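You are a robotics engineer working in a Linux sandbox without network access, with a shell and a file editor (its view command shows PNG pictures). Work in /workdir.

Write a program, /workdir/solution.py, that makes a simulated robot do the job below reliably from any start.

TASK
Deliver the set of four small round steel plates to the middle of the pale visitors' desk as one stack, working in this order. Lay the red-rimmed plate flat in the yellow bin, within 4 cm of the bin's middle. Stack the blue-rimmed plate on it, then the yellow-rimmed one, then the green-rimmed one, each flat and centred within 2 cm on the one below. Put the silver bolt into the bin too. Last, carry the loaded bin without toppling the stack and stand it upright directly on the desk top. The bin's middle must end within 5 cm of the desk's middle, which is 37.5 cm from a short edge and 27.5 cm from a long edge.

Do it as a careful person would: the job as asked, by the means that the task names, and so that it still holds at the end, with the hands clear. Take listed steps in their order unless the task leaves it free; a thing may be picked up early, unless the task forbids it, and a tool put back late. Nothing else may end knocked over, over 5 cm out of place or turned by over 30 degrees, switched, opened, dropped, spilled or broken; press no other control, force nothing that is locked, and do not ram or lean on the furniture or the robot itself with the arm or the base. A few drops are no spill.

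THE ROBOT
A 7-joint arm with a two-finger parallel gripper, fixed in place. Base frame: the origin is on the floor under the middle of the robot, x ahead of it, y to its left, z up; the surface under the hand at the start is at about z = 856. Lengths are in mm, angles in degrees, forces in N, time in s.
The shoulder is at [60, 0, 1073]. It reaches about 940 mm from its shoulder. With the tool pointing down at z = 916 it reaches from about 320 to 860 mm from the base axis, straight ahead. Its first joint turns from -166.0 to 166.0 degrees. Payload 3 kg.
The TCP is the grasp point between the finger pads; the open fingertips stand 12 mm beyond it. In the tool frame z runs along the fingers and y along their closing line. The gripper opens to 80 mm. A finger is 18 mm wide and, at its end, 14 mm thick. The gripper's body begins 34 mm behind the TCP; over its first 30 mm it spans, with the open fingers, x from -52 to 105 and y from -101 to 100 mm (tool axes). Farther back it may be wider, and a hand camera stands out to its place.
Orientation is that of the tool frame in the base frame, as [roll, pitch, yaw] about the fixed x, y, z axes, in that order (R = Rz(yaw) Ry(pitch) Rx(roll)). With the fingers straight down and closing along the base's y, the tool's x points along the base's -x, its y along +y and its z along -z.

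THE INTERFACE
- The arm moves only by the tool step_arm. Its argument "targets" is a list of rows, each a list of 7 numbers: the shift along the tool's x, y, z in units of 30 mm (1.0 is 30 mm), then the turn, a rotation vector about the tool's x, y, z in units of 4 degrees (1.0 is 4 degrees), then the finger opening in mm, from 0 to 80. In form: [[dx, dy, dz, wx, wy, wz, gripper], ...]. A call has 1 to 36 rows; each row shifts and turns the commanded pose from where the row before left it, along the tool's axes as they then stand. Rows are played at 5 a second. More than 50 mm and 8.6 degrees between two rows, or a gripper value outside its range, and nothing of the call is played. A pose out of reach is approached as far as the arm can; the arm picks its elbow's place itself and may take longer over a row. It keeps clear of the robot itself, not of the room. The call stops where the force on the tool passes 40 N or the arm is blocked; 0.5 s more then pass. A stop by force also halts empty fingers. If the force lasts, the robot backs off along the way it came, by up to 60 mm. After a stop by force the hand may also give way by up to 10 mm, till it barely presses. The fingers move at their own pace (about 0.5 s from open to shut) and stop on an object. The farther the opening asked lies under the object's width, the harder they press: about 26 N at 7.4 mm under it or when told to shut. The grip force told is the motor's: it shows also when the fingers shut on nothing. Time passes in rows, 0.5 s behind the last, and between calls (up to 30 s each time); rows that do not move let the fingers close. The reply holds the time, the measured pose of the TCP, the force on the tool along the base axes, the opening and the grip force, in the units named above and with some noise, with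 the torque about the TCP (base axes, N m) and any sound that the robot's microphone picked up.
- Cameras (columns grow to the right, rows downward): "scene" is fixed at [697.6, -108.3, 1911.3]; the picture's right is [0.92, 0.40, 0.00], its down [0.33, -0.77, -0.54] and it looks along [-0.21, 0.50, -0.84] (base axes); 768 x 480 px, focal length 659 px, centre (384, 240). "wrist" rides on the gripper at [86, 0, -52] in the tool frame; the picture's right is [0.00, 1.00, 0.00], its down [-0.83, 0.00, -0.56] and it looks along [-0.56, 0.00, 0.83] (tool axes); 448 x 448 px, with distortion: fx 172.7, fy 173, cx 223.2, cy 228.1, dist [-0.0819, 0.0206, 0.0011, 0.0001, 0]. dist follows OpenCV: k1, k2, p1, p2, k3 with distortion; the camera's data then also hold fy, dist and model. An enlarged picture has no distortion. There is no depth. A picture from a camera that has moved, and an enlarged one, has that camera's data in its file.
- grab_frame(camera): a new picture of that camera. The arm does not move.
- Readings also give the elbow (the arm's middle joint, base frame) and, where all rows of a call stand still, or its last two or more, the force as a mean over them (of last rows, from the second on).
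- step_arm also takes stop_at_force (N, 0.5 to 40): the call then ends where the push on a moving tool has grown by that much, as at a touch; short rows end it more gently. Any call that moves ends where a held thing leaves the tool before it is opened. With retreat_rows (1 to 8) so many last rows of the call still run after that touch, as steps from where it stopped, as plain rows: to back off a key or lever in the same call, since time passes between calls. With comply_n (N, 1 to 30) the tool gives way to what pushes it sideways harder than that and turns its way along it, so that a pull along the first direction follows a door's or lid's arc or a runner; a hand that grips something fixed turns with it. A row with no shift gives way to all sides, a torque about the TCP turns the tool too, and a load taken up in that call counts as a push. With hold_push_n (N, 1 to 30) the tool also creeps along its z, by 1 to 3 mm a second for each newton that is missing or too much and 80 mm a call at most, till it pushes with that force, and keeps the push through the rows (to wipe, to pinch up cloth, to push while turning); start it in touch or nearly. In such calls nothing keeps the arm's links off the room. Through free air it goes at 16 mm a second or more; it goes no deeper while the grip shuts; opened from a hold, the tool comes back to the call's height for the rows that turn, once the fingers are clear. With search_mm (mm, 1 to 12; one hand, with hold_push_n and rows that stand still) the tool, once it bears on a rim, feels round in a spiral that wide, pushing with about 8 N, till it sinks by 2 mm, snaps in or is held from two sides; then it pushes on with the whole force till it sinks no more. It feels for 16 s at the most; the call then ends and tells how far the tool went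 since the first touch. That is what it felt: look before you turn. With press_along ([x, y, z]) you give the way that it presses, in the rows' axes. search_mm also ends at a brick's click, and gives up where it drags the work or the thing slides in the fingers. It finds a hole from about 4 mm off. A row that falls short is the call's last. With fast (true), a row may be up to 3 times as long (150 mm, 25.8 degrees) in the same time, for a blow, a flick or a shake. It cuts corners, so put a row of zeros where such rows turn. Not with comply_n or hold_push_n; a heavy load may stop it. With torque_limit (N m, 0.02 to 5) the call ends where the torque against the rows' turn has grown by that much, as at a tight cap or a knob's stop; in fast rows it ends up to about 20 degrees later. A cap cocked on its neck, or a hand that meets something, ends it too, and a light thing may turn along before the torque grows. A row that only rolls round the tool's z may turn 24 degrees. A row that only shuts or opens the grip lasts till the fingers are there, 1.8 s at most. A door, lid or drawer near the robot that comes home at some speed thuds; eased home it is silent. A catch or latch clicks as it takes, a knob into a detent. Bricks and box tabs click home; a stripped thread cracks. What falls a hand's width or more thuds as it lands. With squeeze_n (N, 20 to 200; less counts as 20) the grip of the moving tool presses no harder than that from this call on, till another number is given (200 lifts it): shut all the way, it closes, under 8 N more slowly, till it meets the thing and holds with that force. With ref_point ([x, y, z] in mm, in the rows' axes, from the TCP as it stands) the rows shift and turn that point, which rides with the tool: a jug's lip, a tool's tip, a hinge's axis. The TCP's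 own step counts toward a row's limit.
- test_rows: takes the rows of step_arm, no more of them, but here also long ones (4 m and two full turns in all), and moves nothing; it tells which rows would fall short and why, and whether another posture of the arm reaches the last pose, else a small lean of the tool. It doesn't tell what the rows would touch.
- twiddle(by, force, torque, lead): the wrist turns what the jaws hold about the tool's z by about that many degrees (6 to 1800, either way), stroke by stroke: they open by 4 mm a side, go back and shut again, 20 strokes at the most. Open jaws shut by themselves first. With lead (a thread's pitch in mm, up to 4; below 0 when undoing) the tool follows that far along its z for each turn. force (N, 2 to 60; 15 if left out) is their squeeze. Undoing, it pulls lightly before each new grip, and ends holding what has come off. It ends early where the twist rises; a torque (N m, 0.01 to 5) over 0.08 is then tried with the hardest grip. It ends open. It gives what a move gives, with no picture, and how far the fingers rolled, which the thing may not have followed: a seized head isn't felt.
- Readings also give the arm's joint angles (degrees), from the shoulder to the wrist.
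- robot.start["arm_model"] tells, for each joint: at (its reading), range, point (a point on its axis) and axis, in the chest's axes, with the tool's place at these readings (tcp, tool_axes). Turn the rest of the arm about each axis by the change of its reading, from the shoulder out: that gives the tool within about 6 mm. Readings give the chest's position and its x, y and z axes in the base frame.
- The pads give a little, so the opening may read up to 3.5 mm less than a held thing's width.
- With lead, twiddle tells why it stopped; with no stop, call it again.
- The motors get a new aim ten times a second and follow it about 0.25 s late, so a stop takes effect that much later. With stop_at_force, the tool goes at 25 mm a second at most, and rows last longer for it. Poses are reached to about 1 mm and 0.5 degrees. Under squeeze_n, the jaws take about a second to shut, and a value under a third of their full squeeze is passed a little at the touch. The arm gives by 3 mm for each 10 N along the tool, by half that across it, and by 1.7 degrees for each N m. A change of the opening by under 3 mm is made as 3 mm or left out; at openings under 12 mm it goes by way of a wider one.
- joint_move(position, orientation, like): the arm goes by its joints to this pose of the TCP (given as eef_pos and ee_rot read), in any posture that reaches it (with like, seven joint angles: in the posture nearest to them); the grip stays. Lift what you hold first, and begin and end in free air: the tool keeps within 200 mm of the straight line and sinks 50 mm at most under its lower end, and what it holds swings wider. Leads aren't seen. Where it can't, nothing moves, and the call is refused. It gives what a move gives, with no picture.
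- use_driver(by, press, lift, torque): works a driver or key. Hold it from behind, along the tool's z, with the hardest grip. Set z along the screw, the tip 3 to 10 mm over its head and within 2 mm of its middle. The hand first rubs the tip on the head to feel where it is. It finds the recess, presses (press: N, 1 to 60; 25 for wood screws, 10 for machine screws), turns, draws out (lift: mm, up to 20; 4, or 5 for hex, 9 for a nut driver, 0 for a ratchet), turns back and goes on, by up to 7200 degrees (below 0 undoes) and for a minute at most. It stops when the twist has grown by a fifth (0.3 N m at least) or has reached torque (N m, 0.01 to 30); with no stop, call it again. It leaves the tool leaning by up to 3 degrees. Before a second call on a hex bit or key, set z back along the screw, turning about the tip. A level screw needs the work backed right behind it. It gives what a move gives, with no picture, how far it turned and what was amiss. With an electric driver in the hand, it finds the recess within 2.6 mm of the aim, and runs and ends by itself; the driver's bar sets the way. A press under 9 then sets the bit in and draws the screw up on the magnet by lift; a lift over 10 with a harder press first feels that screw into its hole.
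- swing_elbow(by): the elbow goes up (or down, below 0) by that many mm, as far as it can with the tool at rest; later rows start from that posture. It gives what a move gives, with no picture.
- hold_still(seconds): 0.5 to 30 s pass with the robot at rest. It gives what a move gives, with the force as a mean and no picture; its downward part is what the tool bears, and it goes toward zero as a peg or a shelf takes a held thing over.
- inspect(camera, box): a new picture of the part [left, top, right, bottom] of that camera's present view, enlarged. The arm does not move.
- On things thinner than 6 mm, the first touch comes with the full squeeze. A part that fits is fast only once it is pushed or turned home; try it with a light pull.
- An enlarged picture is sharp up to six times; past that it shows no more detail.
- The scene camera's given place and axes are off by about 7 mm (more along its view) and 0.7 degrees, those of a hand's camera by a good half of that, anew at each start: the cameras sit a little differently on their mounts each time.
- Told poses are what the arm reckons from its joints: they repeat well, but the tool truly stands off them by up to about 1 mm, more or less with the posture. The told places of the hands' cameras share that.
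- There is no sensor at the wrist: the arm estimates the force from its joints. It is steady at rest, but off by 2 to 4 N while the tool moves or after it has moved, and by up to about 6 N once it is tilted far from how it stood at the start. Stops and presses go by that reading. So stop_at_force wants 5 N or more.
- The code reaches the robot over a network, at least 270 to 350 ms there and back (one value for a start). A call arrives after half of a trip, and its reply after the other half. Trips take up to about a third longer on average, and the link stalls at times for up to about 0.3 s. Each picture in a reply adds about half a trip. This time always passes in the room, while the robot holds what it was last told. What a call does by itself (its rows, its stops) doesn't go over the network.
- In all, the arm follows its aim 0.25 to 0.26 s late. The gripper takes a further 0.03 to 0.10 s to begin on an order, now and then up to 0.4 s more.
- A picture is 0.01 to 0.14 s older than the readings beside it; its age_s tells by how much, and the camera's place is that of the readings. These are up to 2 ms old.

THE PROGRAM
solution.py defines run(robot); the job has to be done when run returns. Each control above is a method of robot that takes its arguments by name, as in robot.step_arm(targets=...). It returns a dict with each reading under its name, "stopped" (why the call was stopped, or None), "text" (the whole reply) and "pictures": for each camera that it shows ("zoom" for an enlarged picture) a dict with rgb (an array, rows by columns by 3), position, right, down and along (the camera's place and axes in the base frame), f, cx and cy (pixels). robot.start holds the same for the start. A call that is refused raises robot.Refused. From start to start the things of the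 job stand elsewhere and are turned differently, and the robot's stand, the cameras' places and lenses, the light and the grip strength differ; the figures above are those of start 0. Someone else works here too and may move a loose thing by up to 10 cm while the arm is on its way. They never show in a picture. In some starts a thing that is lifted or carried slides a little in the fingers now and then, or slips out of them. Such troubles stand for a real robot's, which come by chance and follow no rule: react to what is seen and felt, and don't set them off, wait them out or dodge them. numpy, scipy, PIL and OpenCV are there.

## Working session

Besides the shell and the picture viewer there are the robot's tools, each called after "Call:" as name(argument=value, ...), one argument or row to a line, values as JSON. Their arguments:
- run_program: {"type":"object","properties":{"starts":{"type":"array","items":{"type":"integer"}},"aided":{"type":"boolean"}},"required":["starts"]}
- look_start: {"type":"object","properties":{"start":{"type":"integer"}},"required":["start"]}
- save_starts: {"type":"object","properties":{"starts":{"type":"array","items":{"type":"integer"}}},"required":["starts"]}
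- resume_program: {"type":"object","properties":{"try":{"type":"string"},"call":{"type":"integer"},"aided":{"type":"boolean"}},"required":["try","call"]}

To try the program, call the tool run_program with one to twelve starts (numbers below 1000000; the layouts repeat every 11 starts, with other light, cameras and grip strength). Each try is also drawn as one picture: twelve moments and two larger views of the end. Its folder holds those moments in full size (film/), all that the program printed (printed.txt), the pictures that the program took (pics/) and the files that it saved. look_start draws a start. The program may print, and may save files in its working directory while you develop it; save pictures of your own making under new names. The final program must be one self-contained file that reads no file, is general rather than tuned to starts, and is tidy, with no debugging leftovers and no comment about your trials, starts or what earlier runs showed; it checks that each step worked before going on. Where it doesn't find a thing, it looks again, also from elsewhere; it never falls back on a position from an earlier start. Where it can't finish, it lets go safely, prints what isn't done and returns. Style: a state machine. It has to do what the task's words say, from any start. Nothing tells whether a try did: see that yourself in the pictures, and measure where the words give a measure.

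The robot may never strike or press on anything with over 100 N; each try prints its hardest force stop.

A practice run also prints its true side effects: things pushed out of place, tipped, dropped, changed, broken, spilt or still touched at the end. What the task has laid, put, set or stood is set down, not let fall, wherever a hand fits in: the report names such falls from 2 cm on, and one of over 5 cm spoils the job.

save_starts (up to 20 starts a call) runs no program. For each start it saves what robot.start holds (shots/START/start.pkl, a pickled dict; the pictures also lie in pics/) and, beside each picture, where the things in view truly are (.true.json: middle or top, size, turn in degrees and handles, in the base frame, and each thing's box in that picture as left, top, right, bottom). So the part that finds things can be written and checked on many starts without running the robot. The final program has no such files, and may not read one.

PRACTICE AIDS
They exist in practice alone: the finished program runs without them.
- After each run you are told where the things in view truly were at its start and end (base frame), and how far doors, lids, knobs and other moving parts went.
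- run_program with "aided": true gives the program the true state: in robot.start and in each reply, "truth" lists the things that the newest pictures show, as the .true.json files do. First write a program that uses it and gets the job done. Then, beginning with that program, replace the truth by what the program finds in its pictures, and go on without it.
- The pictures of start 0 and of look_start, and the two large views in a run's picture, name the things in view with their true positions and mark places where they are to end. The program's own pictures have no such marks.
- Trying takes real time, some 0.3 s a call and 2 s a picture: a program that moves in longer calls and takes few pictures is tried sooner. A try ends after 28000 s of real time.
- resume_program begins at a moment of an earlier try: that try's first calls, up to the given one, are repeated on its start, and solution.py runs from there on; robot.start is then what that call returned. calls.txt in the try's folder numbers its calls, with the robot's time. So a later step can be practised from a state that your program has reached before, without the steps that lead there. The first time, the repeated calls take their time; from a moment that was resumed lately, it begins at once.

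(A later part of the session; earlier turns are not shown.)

```bash
cd /workdir && ls && cat build.sh && wc -l src/*.py && cat src/a_base.py src/b_see.py
```

```text
aided.py
aided2.py
aided_lib.py
boltdata.py
build.sh
dev.py
ed.py
exp1.py
exp2.py
exp3.py
exp_head.py
exp_lib.py
geo.py
harness.py
hook_drop.py
hook_resume.py
lay.py
lg.py
old
pics
pp.py
replay.py
runs
shots
show.py
solution.py
src
start0
stats.py
t1.py
t10.py
t11.py
t12.py
t13.py
t14.py
t2.py
t3.py
t4.py
t5.py
t6.py
t7.py
t8.py
t9.py
t_desk.py
tile.py
#!/bin/bash
# build.sh final | dev [hook]
cat src/*.py > solution.py
if [ "$1" = dev ]; then cat harness.py $2 >> solution.py; fi
python -c "import solution"; wc -l solution.py
  181 src/a_base.py
  213 src/b_see.py
  185 src/c_find.py
  233 src/d_arm.py
  559 src/e_job.py
 1371 total
"""Stack four steel plates in the yellow bin, add the bolt, and stand the bin at the desk's middle.

Lengths are in mm and angles in degrees, in the base frame unless said otherwise.
A pose of the hand is [x, y, z, roll, pitch, yaw].
"""
import contextlib
import copy
import itertools
from collections import Counter
from dataclasses import dataclass, replace
from enum import Enum

import cv2
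import numpy as np
from scipy import ndimage
from scipy.spatial.transform import Rotation

DESK_Z = 856.0
DESK_HALF = np.array([275.0, 375.0])
TRAVEL_Z = DESK_Z + 200
COLOURS = ("red", "blue", "yellow", "green")
HUES = {"red": (0, 28), "blue": (218, 35), "yellow": (50, 28), "green": (135, 40)}   # middle and spread
TONES = {"pale": 0.6, "bright": 0.25}                                                # least on the light side of a border
PLATE_HEIGHT, FLANGE_HEIGHT, FLANGE_RADIUS, HUB_RADIUS = 12.0, 5.0, 26.7, 20.0
THREAD_PITCH = 1.5
BIN_FLOOR, BIN_SILL, BIN_RIM, SCALE_HEIGHT = 4.0, 39.0, 70.0, 19.0
SHOULDER = np.array([60.0, 0.0, 1073.0])
WRIST_REACH = 702.0
UP = np.array([0.0, 0.0, 1.0])


# ---------------------------------------------------------------- geometry

def unit(angle):
    return np.array([np.cos(np.radians(angle)), np.sin(np.radians(angle)), 0.0])


def bearing(vector):
    return np.degrees(np.arctan2(vector[1], vector[0]))


def normalised(vectors):
    return vectors / np.linalg.norm(vectors, axis=-1, keepdims=True)


def apart(a, b):
    """Distance as seen from above."""
    return np.linalg.norm((a - b)[..., :2], axis=-1)


def at_height(point, z):
    return np.array([point[0], point[1], z])


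def turned(yaw):
    return Rotation.from_euler("z", yaw, degrees=True).as_matrix()


def corners(box):
    """The eight corners of a box given as (x0, x1, y0, y1, z0, z1)."""
    return np.array(list(itertools.product(*np.reshape(box, (3, 2)))), float)


def circle(radius, z, count=32):
    return np.array([radius * unit(angle) + z * UP for angle in np.arange(count) * 360 / count])


def skin(box, step=5.0):
    """Points spread over the faces of a box."""
    ticks = [np.linspace(a, b, int(np.ceil((b - a) / step)) + 1) for a, b in np.reshape(box, (3, 2))]
    grid = np.stack(np.meshgrid(*ticks, indexing="ij"), -1)
    outer = np.ones(grid.shape[:3], bool)
    outer[1:-1, 1:-1, 1:-1] = False
    return grid[outer]


def exits(origins, directions, boxes):
    """How far along each ray it has left the last box that it meets; 0 if it meets none."""
    low, high = (boxes.T[..., None] - origins.T[:, None]) / (directions.T[:, None] + 1e-9)
    enter, leave = np.minimum(low, high).max(0), np.maximum(low, high).min(0)
    return np.where(enter < leave, leave, 0).max(0, initial=0)


@dataclass
class Thing:
    """Where a rigid thing is: the middle of its underside and its axes (as columns)."""
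    origin: np.ndarray
    axes: np.ndarray

    def at(self, points):
        return np.asarray(points, float) @ self.axes.T + self.origin

    def local(self, points):
        return (points - self.origin) @ self.axes

    @property
    def yaw(self):
        return bearing(self.axes[:, 0])

    @property
    def tilt(self):
        return np.degrees(np.arccos(np.clip(self.axes[2, 2], -1, 1)))

    @property
    def level(self):
        return self.tilt < 1


# ---------------------------------------------------------------- shapes

@dataclass
class Outline:
    """The look of a thing: convex parts, each with +1 if it has the colour, -1 if it is steel with the colour round it."""
    colour: str
    parts: list
    lowest: float = -1.0   # borders below this height of the thing aren't trusted
    weight: float = 1.0    # of an edge that is borne out, where there are few


@dataclass
class Kind:
    """How a small thing is handled."""
    points: np.ndarray   # its surface
    opening: float       # of the fingers, on the way to it
    release: float       # of the fingers, to let it go
    widths: tuple        # between which the fingers stop on a good grip
    tips: float          # height of the fingertips over its underside
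    stages: tuple        # heights that the hand comes down to, each after a new look


FLANGE = np.vstack([circle(FLANGE_RADIUS, 0), circle(FLANGE_RADIUS, FLANGE_HEIGHT)])
HUB_TOP = circle(HUB_RADIUS, PLATE_HEIGHT)
HUB = np.vstack([circle(HUB_RADIUS, FLANGE_HEIGHT), HUB_TOP])
PLATE = Kind(np.vstack([FLANGE, HUB, circle(10, PLATE_HEIGHT, 8)]), 54, 48, (34, 42), 7.5, (60, 14, 0))
OVERTURNED = Kind(PLATE.points * [1, 1, -1] + PLATE_HEIGHT * UP, 66, 62, (47, 56), 3.0, (20,))
BOLT = Kind(skin((-30, 30, -9, 9, 0, 17)), 52, 16, (5, 13), 3.0, (20,))

# The bin's x runs from its low front wall to its rear wall, which has a lip on the inside.
BIN_POINTS = np.vstack([skin(box) for box in (
    (-100, 100, 71, 75, 0, BIN_RIM), (-100, 100, -75, -71, 0, BIN_RIM), (96, 100, -75, 75, 0, BIN_RIM),
    (-100, -96, -75, 75, 0, BIN_SILL), (-100, -96, 58, 75, 0, BIN_RIM), (-100, -96, -75, -58, 0, BIN_RIM),
    (84, 96, -71, 71, 55, 63))])
SCALE_BOX = (-128, 92, -85, 85, -SCALE_HEIGHT, 0)   # under the bin, as that first stands
STACK_PLACE = (-23, 16, BIN_FLOOR)   # near the middle, where the hand fits between the walls
SIDING = (-28, -39, BIN_FLOOR)       # where the hand can take a plate beside the stack
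PORCH = (-175, 12, 0)                # before the low wall
WALL_GRIP = (-18, 73, 55)            # on the wall next to the stack
WALL_WIDTHS = (1.2, 7)
# To right an overturned plate: the hand's lean and the height of the flange's middle, lying and then standing.
STROKE = ((27, PLATE_HEIGHT - FLANGE_HEIGHT / 2), (-60, FLANGE_RADIUS))

OUTLINES = {colour: Outline(colour, [(FLANGE, 1), (HUB, -1), (HUB_TOP, -1)]) for colour in COLOURS}
RIMS = {colour: Outline(colour, [(FLANGE, 1)]) for colour in COLOURS}   # all that shows of a covered plate
BACK = Outline("bright", [(OVERTURNED.points[:len(FLANGE)], -1)], weight=1.5)   # an overturned plate is bare steel
OUTLINES["desk"] = Outline("pale", [(corners((-1, 1, -1, 1, 0, 0))[::2] * [*DESK_HALF, 0], 1)])
OUTLINES["bin"] = Outline("yellow", [
    (np.array([(x, y, top) for x, y in path] + [(0.98 * x, 0.97 * y, 0) for x, y in path]), 1) for path, top in (
        ([(-100, 62), (-100, 70), (-95, 75), (95, 75), (100, 70)], BIN_RIM),
        ([(-100, -62), (-100, -70), (-95, -75), (95, -75), (100, -70)], BIN_RIM),
        ([(95, 75), (100, 70), (100, -70), (95, -75)], BIN_RIM),
        ([(-100, 70), (-100, -70)], BIN_SILL))], lowest=15.0)

# The hand as boxes in the tool frame.
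PALM = np.reshape([(-22, 22, -102, 102, -60, -34), (-31, 31, -104, 106, -125, -60), (-52, -29, -15, 15, -83, -46),
                   (-46, 46, -90, 46, -270, -110)], (-1, 3, 2))
CAMERA = np.reshape([(84, 108, -15, 15, -80, -48), (74, 111, -15, 15, -84, -58), (28, 84, -7, 7, -100, -67)], (-1, 3, 2))
BODY_CORNERS = np.vstack([corners(box) for box in (*PALM, *CAMERA)])


def finger_boxes(gap):
    boxes = []
    for half_width, inner, outer, z0, z1 in ((9.5, 0, 14, -6, 12), (10, 4, 20, -14, -6), (11, 8, 26, -34, -14)):
        inner, outer = gap / 2 + inner, gap / 2 + outer
        boxes += [(-half_width, half_width, inner, outer, z0, z1), (-half_width, half_width, -outer, -inner, z0, z1)]
    return np.reshape(boxes, (-1, 3, 2))


def hand_boxes(*gaps):
    return np.vstack([PALM, CAMERA, *map(finger_boxes, gaps)])


# ---------------------------------------------------------------- pictures

class Calibration:
    """What is learnt about a camera: its error on the mount and its colour cast."""

    def __init__(self):
        self.mount = np.zeros(6)
        self.gains = np.ones(3, np.float32)


class View:
    """One picture with the camera that took it; the hand is left out of it."""

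    def __init__(self, picture, calibration, tool=None, gap=None):
        self.picture, self.calibration = picture, calibration
        self.focal = picture["f"]
        self.matrix = np.array([[picture["f"], 0, picture["cx"] - 0.5],
                                [0, picture.get("fy", picture["f"]), picture["cy"] - 0.5], [0, 0, 1]])
        self.distortion = np.array(picture.get("dist", [0] * 5), float)
        self.told_axes = np.array([picture["right"], picture["down"], picture["along"]], float).T
        self.rgb = cv2.GaussianBlur(picture["rgb"].astype(np.float32), (0, 0), 0.7 if self.focal < 300 else 1.2)
        self.clear = np.ones(self.rgb.shape[:2], bool) if tool is None else ~self._hand_pixels(tool, gap)
        self.borders = {}

    @property
    def position(self):
        return self.picture["position"] + self.told_axes @ self.calibration.mount[:3]

    @property
    def axes(self):
        return self.told_axes @ Rotation.from_rotvec(self.calibration.mount[3:]).as_matrix()

    def directions(self, pixels):
        """Unit rays through pixels, in the camera's frame."""
        flat = cv2.undistortPointsIter(np.reshape(pixels, (-1, 1, 2)).astype(float), self.matrix, self.distortion,
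                                       None, None, (cv2.TERM_CRITERIA_COUNT, 12, 0))[:, 0]
        return normalised(np.c_[flat, np.ones(len(flat))])

    def pixels(self, points):
        """Where points appear; those behind the camera get a place far outside the picture."""
        x, y, depth = np.moveaxis((points - self.position) @ self.axes, -1, 0)
        x, y = x / np.maximum(depth, 1), y / np.maximum(depth, 1)
        k1, k2, p1, p2, k3 = self.distortion
        r2 = np.minimum(x * x + y * y, 6)
        radial = 1 + r2 * (k1 + r2 * (k2 + r2 * k3))
        bent = np.stack([x * radial + 2 * p1 * x * y + p2 * (r2 + 2 * x * x),
                         y * radial + 2 * p2 * x * y + p1 * (r2 + 2 * y * y)], -1)
        bent[(depth <= 1) | (r2 >= 6)] = -9
        return bent * np.diag(self.matrix)[:2] + self.matrix[:2, 2]

    def sample(self, layer, points):
        """A layer of the picture at a 2D array of points, and 1 where those points are in clear view."""
        where = self.pixels(points).astype(np.float32)
        seen = cv2.remap(self.clear.astype(np.float32), where, None, cv2.INTER_NEAREST)
        return cv2.remap(layer.astype(np.float32), where, None, cv2.INTER_LINEAR), seen

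    def without(self, points):
        """The same view, less the pixels that these points cover."""
        clear = self.clear.astype(np.uint8)
        radii = 5 * self.focal / np.linalg.norm(points - self.position, axis=1)
        for (column, row), radius in zip(self.pixels(points), radii):
            cv2.circle(clear, (round(column), round(row)), round(radius), 0, -1)
        view = copy.copy(self)
        view.clear, view.borders = clear > 0, {}
        return view

    def _hand_pixels(self, tool, gap):
        height, width = self.rgb.shape[:2]
        grid = np.stack(np.meshgrid(np.arange(1.5, width, 4), np.arange(1.5, height, 4)), -1)
        rays = self.directions(grid) @ self.axes.T @ tool.axes
        hidden = exits(tool.local(self.position[None]), rays, np.vstack([PALM, finger_boxes(gap)]) + [-3, 3]) > 0
        return cv2.resize(hidden.reshape(grid.shape[:2]).astype(np.float32), (width, height)) > 0.1

    def balanced(self):
        gains = self.calibration.gains
        return np.minimum(self.rgb * gains, 255 * gains.min())

    def colour(self, name):
        """A layer that is above zero where the picture has that colour."""
        rgb = self.balanced()
        hue, spread = np.radians(HUES[name])
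        phases = np.radians([0, 120, 240]) - hue
        along, across = rgb @ np.cos(phases), rgb @ np.sin(phases)
        return (along - np.abs(across) / np.tan(spread) - 0.12 * rgb.max(2) - 3).astype(np.float32)

    def tone(self, name):
        """How 'pale' (in its darkest channel) or 'bright' (in any) the picture is, as a share of the utmost."""
        grey = self.balanced().min(2) if name == "pale" else self.balanced().max(2)
        return grey / np.percentile(grey[self.clear], 96)

    def edges(self, name):
        """Rays to the border of a colour or a tone, the directions out of it, and whether a second colour is near."""
        if name not in self.borders:
            layer = self.colour(name) if name in HUES else self.tone(name)
            high, low = cv2.dilate(layer, np.ones((5, 5))), cv2.erode(layer, np.ones((5, 5)))
            steep = (high > 3) & (low < 0.45 * high) if name in HUES else (high > TONES[name]) & (low < 0.8 * high)
            usable = self.clear & steep
            slope = np.gradient(cv2.GaussianBlur(layer, (0, 0), 1.0))
            layer, found = layer - (high + low) / 2, []
            for down, right in ((0, 1), (1, 0)):
                beyond = np.roll(layer, (-down, -right), (0, 1))
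                row, col = np.nonzero(((layer * beyond < 0) & usable)[:-1, :-1])
                share = layer[row, col] / (layer - beyond)[row, col]
                found.append(np.c_[col + right * share, row + down * share, slope[1][row, col], slope[0][row, col]])
            found = np.vstack(found + [[0, 0, 1, 0]])
            rays = self.directions(found[:, :2])
            outward = self.directions(found[:, :2] - normalised(found[:, 2:] + 1e-9)) - rays
            others = np.max([self.colour(other) for other in ("red", "blue", "green") if other != name], 0)
            mixed = cv2.dilate(others, np.ones((7, 7)))[tuple(found[:, 1::-1].astype(int).T)] > 8
            self.borders[name] = rays, normalised(outward), mixed
        rays, outward, mixed = self.borders[name]
        return rays @ self.axes.T, outward @ self.axes.T, mixed


def match_outline(view, thing, outline, gate):
    """Pair the colour's border with the thing's outline.

    Gives, for each pair within the gate, the gap (as an angle), the outline's normal, the point on the outline
    (from the camera) and the number of the outline's edge.
    """
    rays, outward, mixed = view.edges(outline.colour)
    middle = thing.origin - view.position
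    distance = np.linalg.norm(middle)
    size = max(np.linalg.norm(part, axis=1).max() for part, _ in outline.parts) + gate
    if size < distance:
        near = rays @ middle > np.sqrt(distance ** 2 - size ** 2)
        rays, outward, mixed = rays[near], outward[near], mixed[near]
    best = np.full(len(rays), gate / distance + 0.7 / view.focal)
    gaps, normals, points, numbers = np.zeros(len(rays)), 0 * rays, 0 * rays, np.full(len(rays), -1)
    for index, (part, sign) in enumerate(outline.parts):
        hull = thing.at(part) - view.position
        ring = cv2.convexHull((hull[:, :2] / np.maximum(-hull[:, 2:], 1)).astype(np.float32), returnPoints=False)[:, 0]
        start, along = hull[ring], hull[np.roll(ring, -1)] - hull[ring]
        normal = normalised(np.cross(start, along))
        normal *= -np.sign(normal @ hull.mean(0))[:, None]
        edge = (rays @ normal.T).argmax(1)
        normal, start, along = normal[edge], start[edge], along[edge]
        gap = (rays * normal).sum(1)
        better = (np.abs(gap) < best) & (sign * (outward * normal).sum(1) > 0.75) & ~(mixed & (sign < 0))
        across = np.cross(rays, normal)
        share = np.clip(-(start * across).sum(1) / ((along * across).sum(1) + 1e-9), 0, 1)
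        best[better], gaps[better], normals[better] = np.abs(gap[better]), gap[better], normal[better]
        points[better], numbers[better] = (start + share[:, None] * along)[better], 100 * index + ring[edge[better]]
    paired = (numbers >= 0) & (thing.local(points + view.position)[:, 2] > outline.lowest)
    return gaps[paired], normals[paired], points[paired], numbers[paired]


def fit_outlines(views, models, gates, calibrate=False):
    """Move things till their outlines lie on the colour borders in all views.

    A model is (thing, outline, freedom); freedom tells how far its shift and its turn, about the base
    axes, are expected to change. With calibrate, the camera's mount is corrected along with them.
    """
    freedom = np.concatenate([np.r_[f[:3], np.radians(f[3:])] for *_, f in models]
                             + [np.r_[[4.0] * 3, [0.01] * 3] * calibrate])
    total = np.zeros(len(freedom))
    for gate in gates:
        normal_matrix, pull = np.eye(len(freedom)), -total
        for view, (index, (thing, outline, _)) in itertools.product(views, enumerate(models)):
            gaps, normals, points, _ = match_outline(view, thing, outline, gate)
            ranges = np.linalg.norm(points, axis=1, keepdims=True)
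            rows = np.zeros((len(gaps), len(freedom)))
            lever = points + view.position - thing.origin
            rows[:, 6 * index:6 * index + 6] = np.c_[normals, np.cross(lever, normals)] / ranges
            rows[:, -6:] = -np.c_[normals @ view.told_axes, np.cross(points, normals) @ view.axes] / ranges
            rows *= freedom
            noise = 0.5 / view.focal + 0.3 / ranges[:, 0]
            tolerance = 0.4 * gate / ranges[:, 0] + 0.3 / view.focal
            weights = min(1, 60 / max(len(gaps), 1)) / noise ** 2 / (1 + (gaps / tolerance) ** 2)
            normal_matrix += rows.T @ (rows * weights[:, None])
            pull = pull + rows.T @ (gaps * weights)
        step = np.linalg.solve(normal_matrix, pull)
        total += step
        *moves, mount = (step * freedom).reshape(-1, 6)
        for (thing, *_), move in zip(models, moves):
            thing.origin = thing.origin + move[:3]
            thing.axes = Rotation.from_rotvec(move[3:]).as_matrix() @ thing.axes
        views[0].calibration.mount += mount


def plan_grid(frame, half, step, z):
    """Points of a level grid at height z, around a frame's origin and along its axes."""
    ticks = [np.arange(-h, h + step / 2, step) for h in half]
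    x, y = np.meshgrid(*ticks, indexing="ij")
    grid = x[..., None] * unit(frame.yaw) + y[..., None] * unit(frame.yaw + 90) + frame.origin
    grid[..., 2] = z
    return grid


def bar_kernel(length, width, angle, step):
    """A rectangle turned by an angle, as a filter on a plan grid."""
    reach = int(np.hypot(length, width) / 2 / step) + 1
    x, y = np.mgrid[-reach:reach + 1, -reach:reach + 1] * step
    cos, sin = unit(angle)[:2]
    inside = np.minimum(length / 2 - np.abs(x * cos + y * sin), width / 2 - np.abs(y * cos - x * sin))
    return np.clip(inside / step + 0.5, 0, 1).astype(np.float32)


def filtered(layer, kernel):
    return cv2.filter2D(layer, -1, kernel, borderType=cv2.BORDER_CONSTANT)


def peak(layer):
    return np.unravel_index(layer.argmax(), layer.shape)


def best_rectangle(evidence, grid, size, step):
    """The place and turn of a rectangle that covers the most evidence."""
    scores = np.array([filtered(evidence, bar_kernel(*size, angle, step)) for angle in range(0, 180, 2)])
    turn, *cell = peak(scores)
    return grid[tuple(cell)].copy(), 2.0 * turn + bearing(grid[1, 0] - grid[0, 0]), scores.max() * step ** 2 / np.prod(size)
```

```bash
cd /workdir && cat src/c_find.py
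```

```text
# ---------------------------------------------------------------- finding things

ON_LEVEL = np.array([20, 20, 0, 0, 0, 0.0])
UPRIGHT = np.array([30, 30, 0, 0, 0, 6.0])
ANYHOW = np.array([20, 20, 10, 25, 25, 0.0])


def find_desk(views):
    """The desk top, roughly; its x axis points away from the robot, across the short way."""
    grid = plan_grid(Thing(SHOULDER, np.eye(3)), (1200, 1200), 12, DESK_Z)
    evidence = np.zeros(grid.shape[:2], np.float32)
    for view in views:
        layer = np.where(view.tone("pale") > 0.72, 1, np.where(view.colour("yellow") > 0, 0.3, -0.4))
        evidence += np.prod(view.sample(layer, grid), 0) / len(views)
    origin, yaw, score = best_rectangle(evidence, grid, 2 * DESK_HALF, 12)
    if score < 0.2:
        return None
    return Thing(origin, turned(yaw if unit(yaw) @ (origin - SHOULDER) > 0 else yaw + 180))


def balance_colours(views, desk):
    """Take the colour cast out, so that the desk top is grey."""
    grid = plan_grid(desk, DESK_HALF - 20, 10, DESK_Z)
    colours = []
    for view in views:
        rgb, seen = view.sample(view.rgb, grid)
        colours.append(rgb[(seen > 0) & (rgb.max(2) < 245) & (rgb.min(2) > 0.55 * np.median(rgb[seen > 0]))])
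        view.borders.clear()
    colours = np.vstack(colours)
    views[0].calibration.gains = np.median(colours[:, 1:2] / colours, 0)


def fit_bin(views, guess, freedom):
    """The bin near a guess, and how many points of the yellow border bear it out."""
    tray = replace(guess)
    fit_outlines(views, [(tray, OUTLINES["bin"], freedom)], (20, 15, 10, 8, 5, 4, 3, 2, 2))
    return tray, sum(len(match_outline(view, tray, OUTLINES["bin"], 1.5)[0]) for view in views)


def find_bin(views, desk):
    grid = plan_grid(desk, DESK_HALF + 60, 6, DESK_Z + 40)
    samples = np.array([view.sample(view.colour("yellow") > 0, grid) for view in views])
    share = samples.prod(1).sum(0) / np.maximum(samples[:, 1].sum(0), 1)
    origin, yaw, _ = best_rectangle(share ** 2 - 0.5, grid, (200, 150), 6)
    fits = [fit_bin(views, Thing(origin - 30 * UP, turned(yaw + turn)), np.array([20, 20, 10, 2, 2, 10]))
            for turn in (0, 90, 180, 270)]
    tray, support = max(fits, key=lambda fit: fit[1])
    return tray if support > 400 else None


def ring_kernel(inner, outer, step):
    x, y = np.mgrid[-44:45:step, -44:45:step]
    ring = ((np.hypot(x, y) >= inner) & (np.hypot(x, y) <= outer)).astype(np.float32)
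    return ring / ring.sum()


def best_places(scores, grid, least, count):
    """The highest peaks of a score, well apart from each other."""
    places = []
    while len(places) < count and scores.max() > least:
        places.append(grid[peak(scores)])
        scores = np.where(apart(grid, places[-1]) < 30, 0, scores)
    return places


def fit_plate(views, outline, guess, freedom):
    """The plate near a guess, and how many edges of its outline lie on a border in the pictures."""
    plate = replace(guess)
    fit_outlines(views, [(plate, outline, ON_LEVEL)], (9, 6, 4))
    fit_outlines(views, [(plate, outline, freedom)], (5, 4, 3, 2, 2, 1.5, 1.5))
    return plate, outline.weight * sum(len(set(match_outline(view, plate, outline, 1.0)[3])) for view in views)


def best_fit(views, outline, guesses, freedom):
    fits = [fit_plate(views, outline, guess, freedom) for guess in guesses]
    return max(fits, key=lambda fit: fit[1] * (1 - fit[0].tilt / 300), default=(None, 0))


def fit_leaning_plate(views, outline, guess):
    """The same for a plate that may lean steeply, to any side."""
    leans = [guess.axes, *Rotation.from_rotvec(circle(50, 0, 8), degrees=True).as_matrix()]
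    plate, _ = best_fit(views, outline, [replace(guess, axes=axes) for axes in leans], ANYHOW)
    return fit_plate(views, outline, plate, ANYHOW)


def plate_guesses(views, outline, frame, half, levels):
    """The likeliest places in an area and on some levels for a coloured ring round a hub, or for a dark disc."""
    if outline is BACK:
        kernel = ring_kernel(6, 25, 2) - 0.7 * ring_kernel(30, 38, 2)
        masks = [(view.tone("bright") < 0.7) & (np.max([view.colour(name) for name in COLOURS], 0) < 5) for view in views]
    else:
        kernel = ring_kernel(20, 28, 2) - ring_kernel(0, 14, 2) - 0.3 * ring_kernel(36, 44, 2)
        layers = [view.colour(outline.colour) for view in views]
        masks = [layer > 0.45 * cv2.dilate(np.maximum(layer, 0), np.ones((15, 15))) for layer in layers]
    grids = np.array([plan_grid(frame, half, 2, level + 7) for level in levels])
    scores = np.zeros(grids.shape[:3], np.float32)
    for view, mask in zip(views, masks):
        for score, grid in zip(scores, grids):
            score += np.maximum(filtered(np.prod(view.sample(mask, grid), 0), kernel), -0.1)
    return [Thing(place - 7 * UP, np.eye(3)) for place in best_places(scores, grids, 0.12, 3)]


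def find_plate(views, outline, frame, half, level, freedom):
    """A plate that lies about flat on a level, or None."""
    plate, support = best_fit(views, outline, plate_guesses(views, outline, frame, half, [level]), freedom)
    return plate if support >= 25 + 5 * len(views) else None


def bolt_guesses(views, desk, level):
    """The likeliest places for a small bar that stands out from plain ground."""
    step = 2.5
    grid = plan_grid(desk, DESK_HALF - 8, step, level + 6)
    contrasts = []
    for view in views:
        pale, seen = view.sample(view.tone("pale"), grid)
        grey = np.clip(200 + 80 * np.log(pale + 0.1), 0, 255).astype(np.uint8)
        contrasts.append(seen * np.clip((np.abs(grey - cv2.medianBlur(grey, 15).astype(np.float32)) - 2) / 10, 0, 1))
    contrast = np.sort(contrasts, 0)[-3:-1].mean(0)
    scores = np.zeros_like(contrast)
    for angle in range(0, 180, 15):
        bar, near, far = (bar_kernel(*size, angle, step) for size in ((58, 11), (62, 22), (80, 40)))
        around = (filtered(contrast, far) - filtered(contrast, near)) / (far.sum() - near.sum())
        scores = np.maximum(scores, filtered(contrast, bar / bar.sum()) - 1.5 * around)
    return [place - 6 * UP for place in best_places(scores, grid, 0.15, 4)]


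def ripples(grey, step, pitch):
    """How strongly a plan picture ripples at a pitch, for each of twelve directions."""
    spectrum = np.fft.fft2(grey)
    x, y = np.meshgrid(*(np.fft.fftfreq(count, step) for count in grey.shape), indexing="ij")
    bands = (np.exp(-((x - u) ** 2 + (y - v) ** 2) / (2 * 0.1 ** 2)) for u, v, _ in circle(1 / pitch, 0, 24)[:12])
    return 2 * np.abs([np.fft.ifft2(spectrum * band) for band in bands])


def fit_bolt(view, guess):
    """The bolt near a guess, told by the pitch of its thread in an enlarged picture."""
    step = 0.4
    grid = plan_grid(Thing(guess, np.eye(3)), (63.8, 63.8), step, guess[2] + 9)
    brightness = np.log(view.picture["rgb"].mean(2) + 25)
    grey, seen = view.sample(brightness, grid)
    grey -= cv2.GaussianBlur(grey, (0, 0), 3)
    ripple = np.max(ripples(grey, step, THREAD_PITCH) - 1.3 * ripples(grey, step, 2 * THREAD_PITCH), 0)
    thread = np.clip((ripple * cv2.erode(seen, np.ones((7, 7))) - 0.004) / 0.008, 0, 1).astype(np.float32)[::2, ::2]
    scores = []
    for angle in range(0, 180, 3):
        bar, around = bar_kernel(50, 10, angle, 2 * step), bar_kernel(62, 22, angle, 2 * step)
        scores.append((3 * filtered(thread, bar) - filtered(thread, around)) / (2 * bar.sum()))
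    if np.max(scores) < 0.4:
        return None
    turn, *cell = peak(np.array(scores))
    shank = Thing(grid[::2, ::2][tuple(cell)] - 9 * UP, turned(3.0 * turn))
    grey, seen = view.sample(cv2.GaussianBlur(brightness, (0, 0), 1.2), plan_grid(shank, (36, 11), 0.5, guess[2] + 9))
    edges = np.hypot(*np.gradient(grey)) * cv2.erode(seen, np.ones((5, 5)))
    head_side = np.sign(edges[-18:].sum() - edges[:18].sum())
    return Thing(shank.at([4.5 * head_side, 0, 0]), shank.axes)


def find_clutter(views, desk, known):
    """Points on whatever stands on the desk beside the known points.

    That is the space through which no view sees the bare top and, since a pale lid looks like the top,
    also each upright side that two views see.
    """
    step, half, bare, unknown, covered = 5, DESK_HALF - 10, 0, 1, 2
    grid = plan_grid(desk, half, step, DESK_Z)
    voxels = grid + np.arange(0, 170, step)[:, None, None, None] * UP
    sights = []
    for view in views:
        pale, seen = view.sample(view.tone("pale"), grid)
        yellow, _ = view.sample(view.colour("yellow"), grid)
        sight = np.where((seen == 0) | (yellow > 10), unknown, np.where(pale > 0.55, bare, covered))
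        rays = voxels - view.position
        cells = (desk.local(view.position + rays * (DESK_Z - view.position[2]) / rays[..., 2:])[..., :2] + half) / step
        sights.append(ndimage.map_coordinates(sight, np.moveaxis(cells, -1, 0), order=0, cval=unknown))
    sights = np.array(sights)
    free = np.ones(grid.shape[:2], bool)
    free[tuple(np.clip((desk.local(known)[:, :2] + half) / step, 0, 2 * half / step).round().astype(int).T)] = False
    sides = (np.cumprod(sights == covered, 1).sum(0) >= 2) & (ndimage.distance_transform_edt(free) * step > 20)
    hull = (sights != bare).all(0)
    feet = ndimage.binary_opening(hull[0] & sides[0], np.ones((5, 5)))
    solid = sides | ndimage.binary_propagation(sides, mask=hull & (ndimage.distance_transform_edt(~feet) * step <= 25))
    points = voxels[solid & ~ndimage.binary_erosion(solid)] + step * UP
    return points[points[:, 2] > DESK_Z + 30]
```

```bash
cd /workdir && cat src/d_arm.py
```

```text
# ---------------------------------------------------------------- the arm

class Trouble(Exception):
    """A move didn't end as planned."""


class Touched(Trouble):
    """The hand met something."""


class Slipped(Trouble):
    """What the hand held has left it."""


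def twist(pose):
    """About where the last joint stands."""
    return bearing(pose[:3] - SHOULDER) + 180 - pose[5]


def hand_pose(point, yaw, pitch=0.0, roll=180.0):
    """A pose whose yaw is counted the way that the last joint can turn."""
    pose = np.array([*point, roll % 360, pitch, yaw], float)
    pose[5] += 360 * round((twist(pose) + 46) / 360)
    return pose


def shifted(pose, shift):
    return pose + np.r_[shift, 0, 0, 0]


def tool_frame(pose):
    return Thing(pose[:3], Rotation.from_euler("xyz", pose[3:], degrees=True).as_matrix())


def wrist_centre(pose):
    along = tool_frame(pose).axes[:, 2]
    top = pose[:3] - 207 * along
    outward = top - SHOULDER
    return top - 88 * normalised(outward - along * (outward @ along))


def overreach(pose):
    return np.linalg.norm(wrist_centre(pose) - SHOULDER) - WRIST_REACH


def in_reach(pose):
    return -192 < twist(pose) < 100 and overreach(pose) < 0 and apart(pose[:3], SHOULDER) > 290


def pulled_in(pose):
    """The pose, drawn toward the robot as far as its reach demands."""
    while overreach(pose) > 0:
        pose = shifted(pose, -(overreach(pose) + 0.5) * unit(bearing(pose[:3] - SHOULDER)))
    return pose


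def between(poses, step, turn):
    """Poses along a path, no more than a step and a turn apart."""
    way = [poses[0]]
    for start, end in zip(poses, poses[1:]):
        count = int(np.ceil(max(1, np.linalg.norm((end - start)[:3]) / step, np.abs(end - start)[3:].sum() / turn)))
        way += list(np.linspace(start, end, count + 1)[1:])
    return np.array(way)


def grip_pose(kind, thing, yaw, lean):
    """The hand on a thing, leaning about the fingers' closing line; it tilts as the thing does."""
    normal = thing.axes[:, 2]
    tilt = Rotation.from_rotvec(normalised(np.cross(UP, normal) + 1e-9) * thing.tilt, degrees=True)
    roll, pitch, yaw = (tilt * Rotation.from_euler("xyz", [180, lean, yaw], degrees=True)).as_euler("xyz", degrees=True)
    height = kind.tips + unit(abs(lean)) @ [12, 9.5, 0]
    return hand_pose(thing.origin + height * normal, yaw, pitch, roll)


def stroke_pose(place, lean, height):
    """The hand leaning round the middle of a flange that is so high over a place."""
    pose = hand_pose(place.at(height * UP), place.yaw, lean)
    return shifted(pose, -6 * tool_frame(pose).axes[:, 2])


class Arm:
    """Moves the hand through poses, and takes pictures with its camera."""

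    def __init__(self, robot):
        self.robot, self.reading, self.opening = robot, robot.start, 80
        self.calibration = Calibration()

    @property
    def pose(self):
        roll, pitch, yaw = self.reading["ee_rot"]
        return hand_pose(self.reading["eef_pos"], yaw, pitch, roll)

    @property
    def gap(self):
        return self.reading["finger_gap"]

    def play(self, rows, **options):
        for first in range(0, len(rows), 36):
            try:
                self.reading = self.robot.step_arm(targets=np.array(rows[first:first + 36], float).tolist(), **options)
            except self.robot.Refused as refusal:
                raise Trouble(str(refusal))
            stopped = self.reading["stopped"]
            if stopped:
                raise (Slipped if "left the tool" in stopped else Touched)(stopped)

    def move(self, *poses, opening=None, step=45.0, turn=8.0, **options):
        self.opening = self.opening if opening is None else opening
        way = between([self.pose, *poses], step, turn)
        way = between([way[0], *map(pulled_in, way[1:])], 49, 8.5)
        frames = [tool_frame(pose) for pose in way]
        self.play([[*a.local(b.origin) / 30, *Rotation.from_matrix(a.axes.T @ b.axes).as_rotvec(degrees=True) / 4,
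                    self.opening] for a, b in zip(frames, frames[1:])], **options)
        if np.abs(self.pose - way[-1]).max() > 8:
            raise Trouble("the arm fell short of its aim")

    def feel_to(self, pose, slack):
        """Go gently to a pose; a touch within the slack of it is no trouble."""
        try:
            self.move(pose, step=4, stop_at_force=8)
        except Touched:
            if np.linalg.norm((self.pose - pose)[:3]) > slack:
                raise

    def set_fingers(self, opening, squeeze=200):
        self.opening = opening
        self.play([[0, 0, 0, 0, 0, 0, opening]], squeeze_n=squeeze)

    def rise(self):
        if self.pose[2] < TRAVEL_Z - 5:
            self.move(shifted(self.pose, (TRAVEL_Z - self.pose[2]) * UP), step=30)

    def travel(self, pose):
        """Go with the empty hand to a pose that is clear of everything on the desk."""
        self.rise()
        self.move(pose, opening=80)
        if abs(self.reading["joint angles"][2]) > 35:
            self.centre_elbow()

    def centre_elbow(self):
        """Bring the elbow back over the line from the shoulder to the hand, which keeps its pose."""
        pose, joints = self.pose, self.reading["joint angles"]
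        like = [float(bearing(pose[:3] - SHOULDER)), joints[1], 0, joints[3], 0, joints[5], float(twist(pose))]
        with contextlib.suppress(self.robot.Refused):
            self.reading = self.robot.joint_move(position=self.reading["eef_pos"], orientation=self.reading["ee_rot"],
                                                 like=like)

    def wipe(self, shift):
        """Press on what the fingertips touch, and slide them along."""
        count = int(np.linalg.norm(shift) / 2.5) + 1
        still = [0, 0, 0, 0, 0, 0, self.opening]
        self.play([still] * 4 + [[*shift @ tool_frame(self.pose).axes / 30 / count, *still[3:]]] * count, hold_push_n=8)

    def view(self, picture):
        return View(picture, self.calibration, tool_frame(self.pose), self.gap)

    def look(self):
        return self.view(self.robot.grab_frame(camera="wrist")["pictures"]["wrist"])

    def look_closely(self, point):
        """The whole picture, and the part round a point enlarged."""
        whole = self.look()
        half = int(np.clip(70 * whole.focal / np.linalg.norm(point - whole.position), 38, 120))
        middle = np.clip(whole.pixels(point[None])[0], half, np.array(whole.rgb.shape[1::-1]) - half).astype(int)
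        reply = self.robot.inspect(camera="wrist", box=np.r_[middle - half, middle + half].tolist())
        return [whole, self.view(reply["pictures"]["zoom"])]


# ---------------------------------------------------------------- planning

class Room:
    """What the hand has to keep clear of: the desk top, points on the things on it, and the space behind it."""

    def __init__(self, desk, points):
        self.desk, self.points = desk, points[np.argsort(-points[:, 2])]
        self.tops = self.points[np.unique(self.points[:, :2] // 5, axis=0, return_index=True)[1]]

    def clearance(self, pose, boxes):
        tool = tool_frame(pose)
        points = self.points[(apart(self.points, tool.at(-160 * UP)) < 220) & (self.points[:, 2] > pose[2] - 45)]
        local, (low, high) = tool.local(points).T[:, None], boxes.T[..., None]
        outside = np.maximum(low - local, local - high)
        distances = np.sqrt((np.maximum(outside, 0) ** 2).sum(0)) + np.minimum(outside.max(0), 0)
        body = self.desk.local(tool.at(BODY_CORNERS))
        return min(distances.min(initial=99), np.linalg.norm(points - wrist_centre(pose), axis=1).min(initial=199) - 55,
                   body[:, 2].min(), DESK_HALF[0] + 50 - body[:, 0].max())

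    def choose(self, options, boxes, wanted=14.0):
        """Of options (cost, pose or poses, ...), the best one that the hand can come down to, or None."""
        best, best_cost = None, np.inf
        for option in sorted(options, key=lambda option: option[0]):
            cost, poses = option[0], np.reshape(option[1], (-1, 6))
            if cost >= best_cost:
                break
            if not all(in_reach(pose) and in_reach(shifted(pose, 60 * UP)) for pose in poses):
                continue
            clear = wanted
            for height, pose in itertools.product((0, 20, 45), poses):
                if clear > 0 and cost + wanted - clear < best_cost:
                    clear = min(clear, self.clearance(shifted(pose, height * UP), boxes))
            cost += wanted - clear + 8 * max(0, 6 - clear)
            if clear > 0 and cost < best_cost:
                best, best_cost = option, cost
        return best

    def lowest(self, pose, boxes, margin=10.0):
        """The least height of a pose at which the boxes pass over everything."""
        tool, boxes = tool_frame(pose), boxes + [-margin, margin]
        tool.origin = tool.origin + (DESK_Z - tool.at(corners(boxes[-1]))[:, 2].min()) * UP
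        tops = tool.local(self.tops[apart(self.tops, tool.origin - 70 * tool.axes[:, 2]) < 160])
        return tool.origin[2] + exits(tops, -tool.axes[2:], boxes).max(initial=0)

    def route(self, start, goal, boxes, porch=None):
        """A low way for a load, the last of the boxes, from over one pose to over another.

        It may bend round what is in the way, and may come in by a porch, where the hand has done turning.
        """
        def along(*stops):
            way = between(stops, 12.5, 4)
            heights = np.array([self.lowest(pose, boxes) for pose in way])
            heights[[0, -1]] = np.maximum(heights[[0, -1]], [start[2] + 10, goal[2] + 10])
            heights, index = ndimage.maximum_filter1d(heights, 3), np.arange(len(way))
            way[:, 2] = (heights - 15 * np.abs(index[:, None] - index)).max(1)
            return way

        last = [goal] if porch is None else [np.r_[porch[:2], goal[2:]], goal]
        bends = [shifted((start + last[0]) / 2, length * unit(angle)) for length in (60, 120) for angle in range(0, 360, 45)]
        ways = [along(start, goal), along(start, *last)]
        ways += [along(start, bend, *last) for bend in bends if (np.abs(self.desk.local(bend[:3]))[:2] < DESK_HALF - 50).all()]
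        way = min(ways, key=lambda way: np.sum((way[:, 2] - DESK_Z - 10) ** 2))
        return [*way[:-1:2], way[-1]]
```

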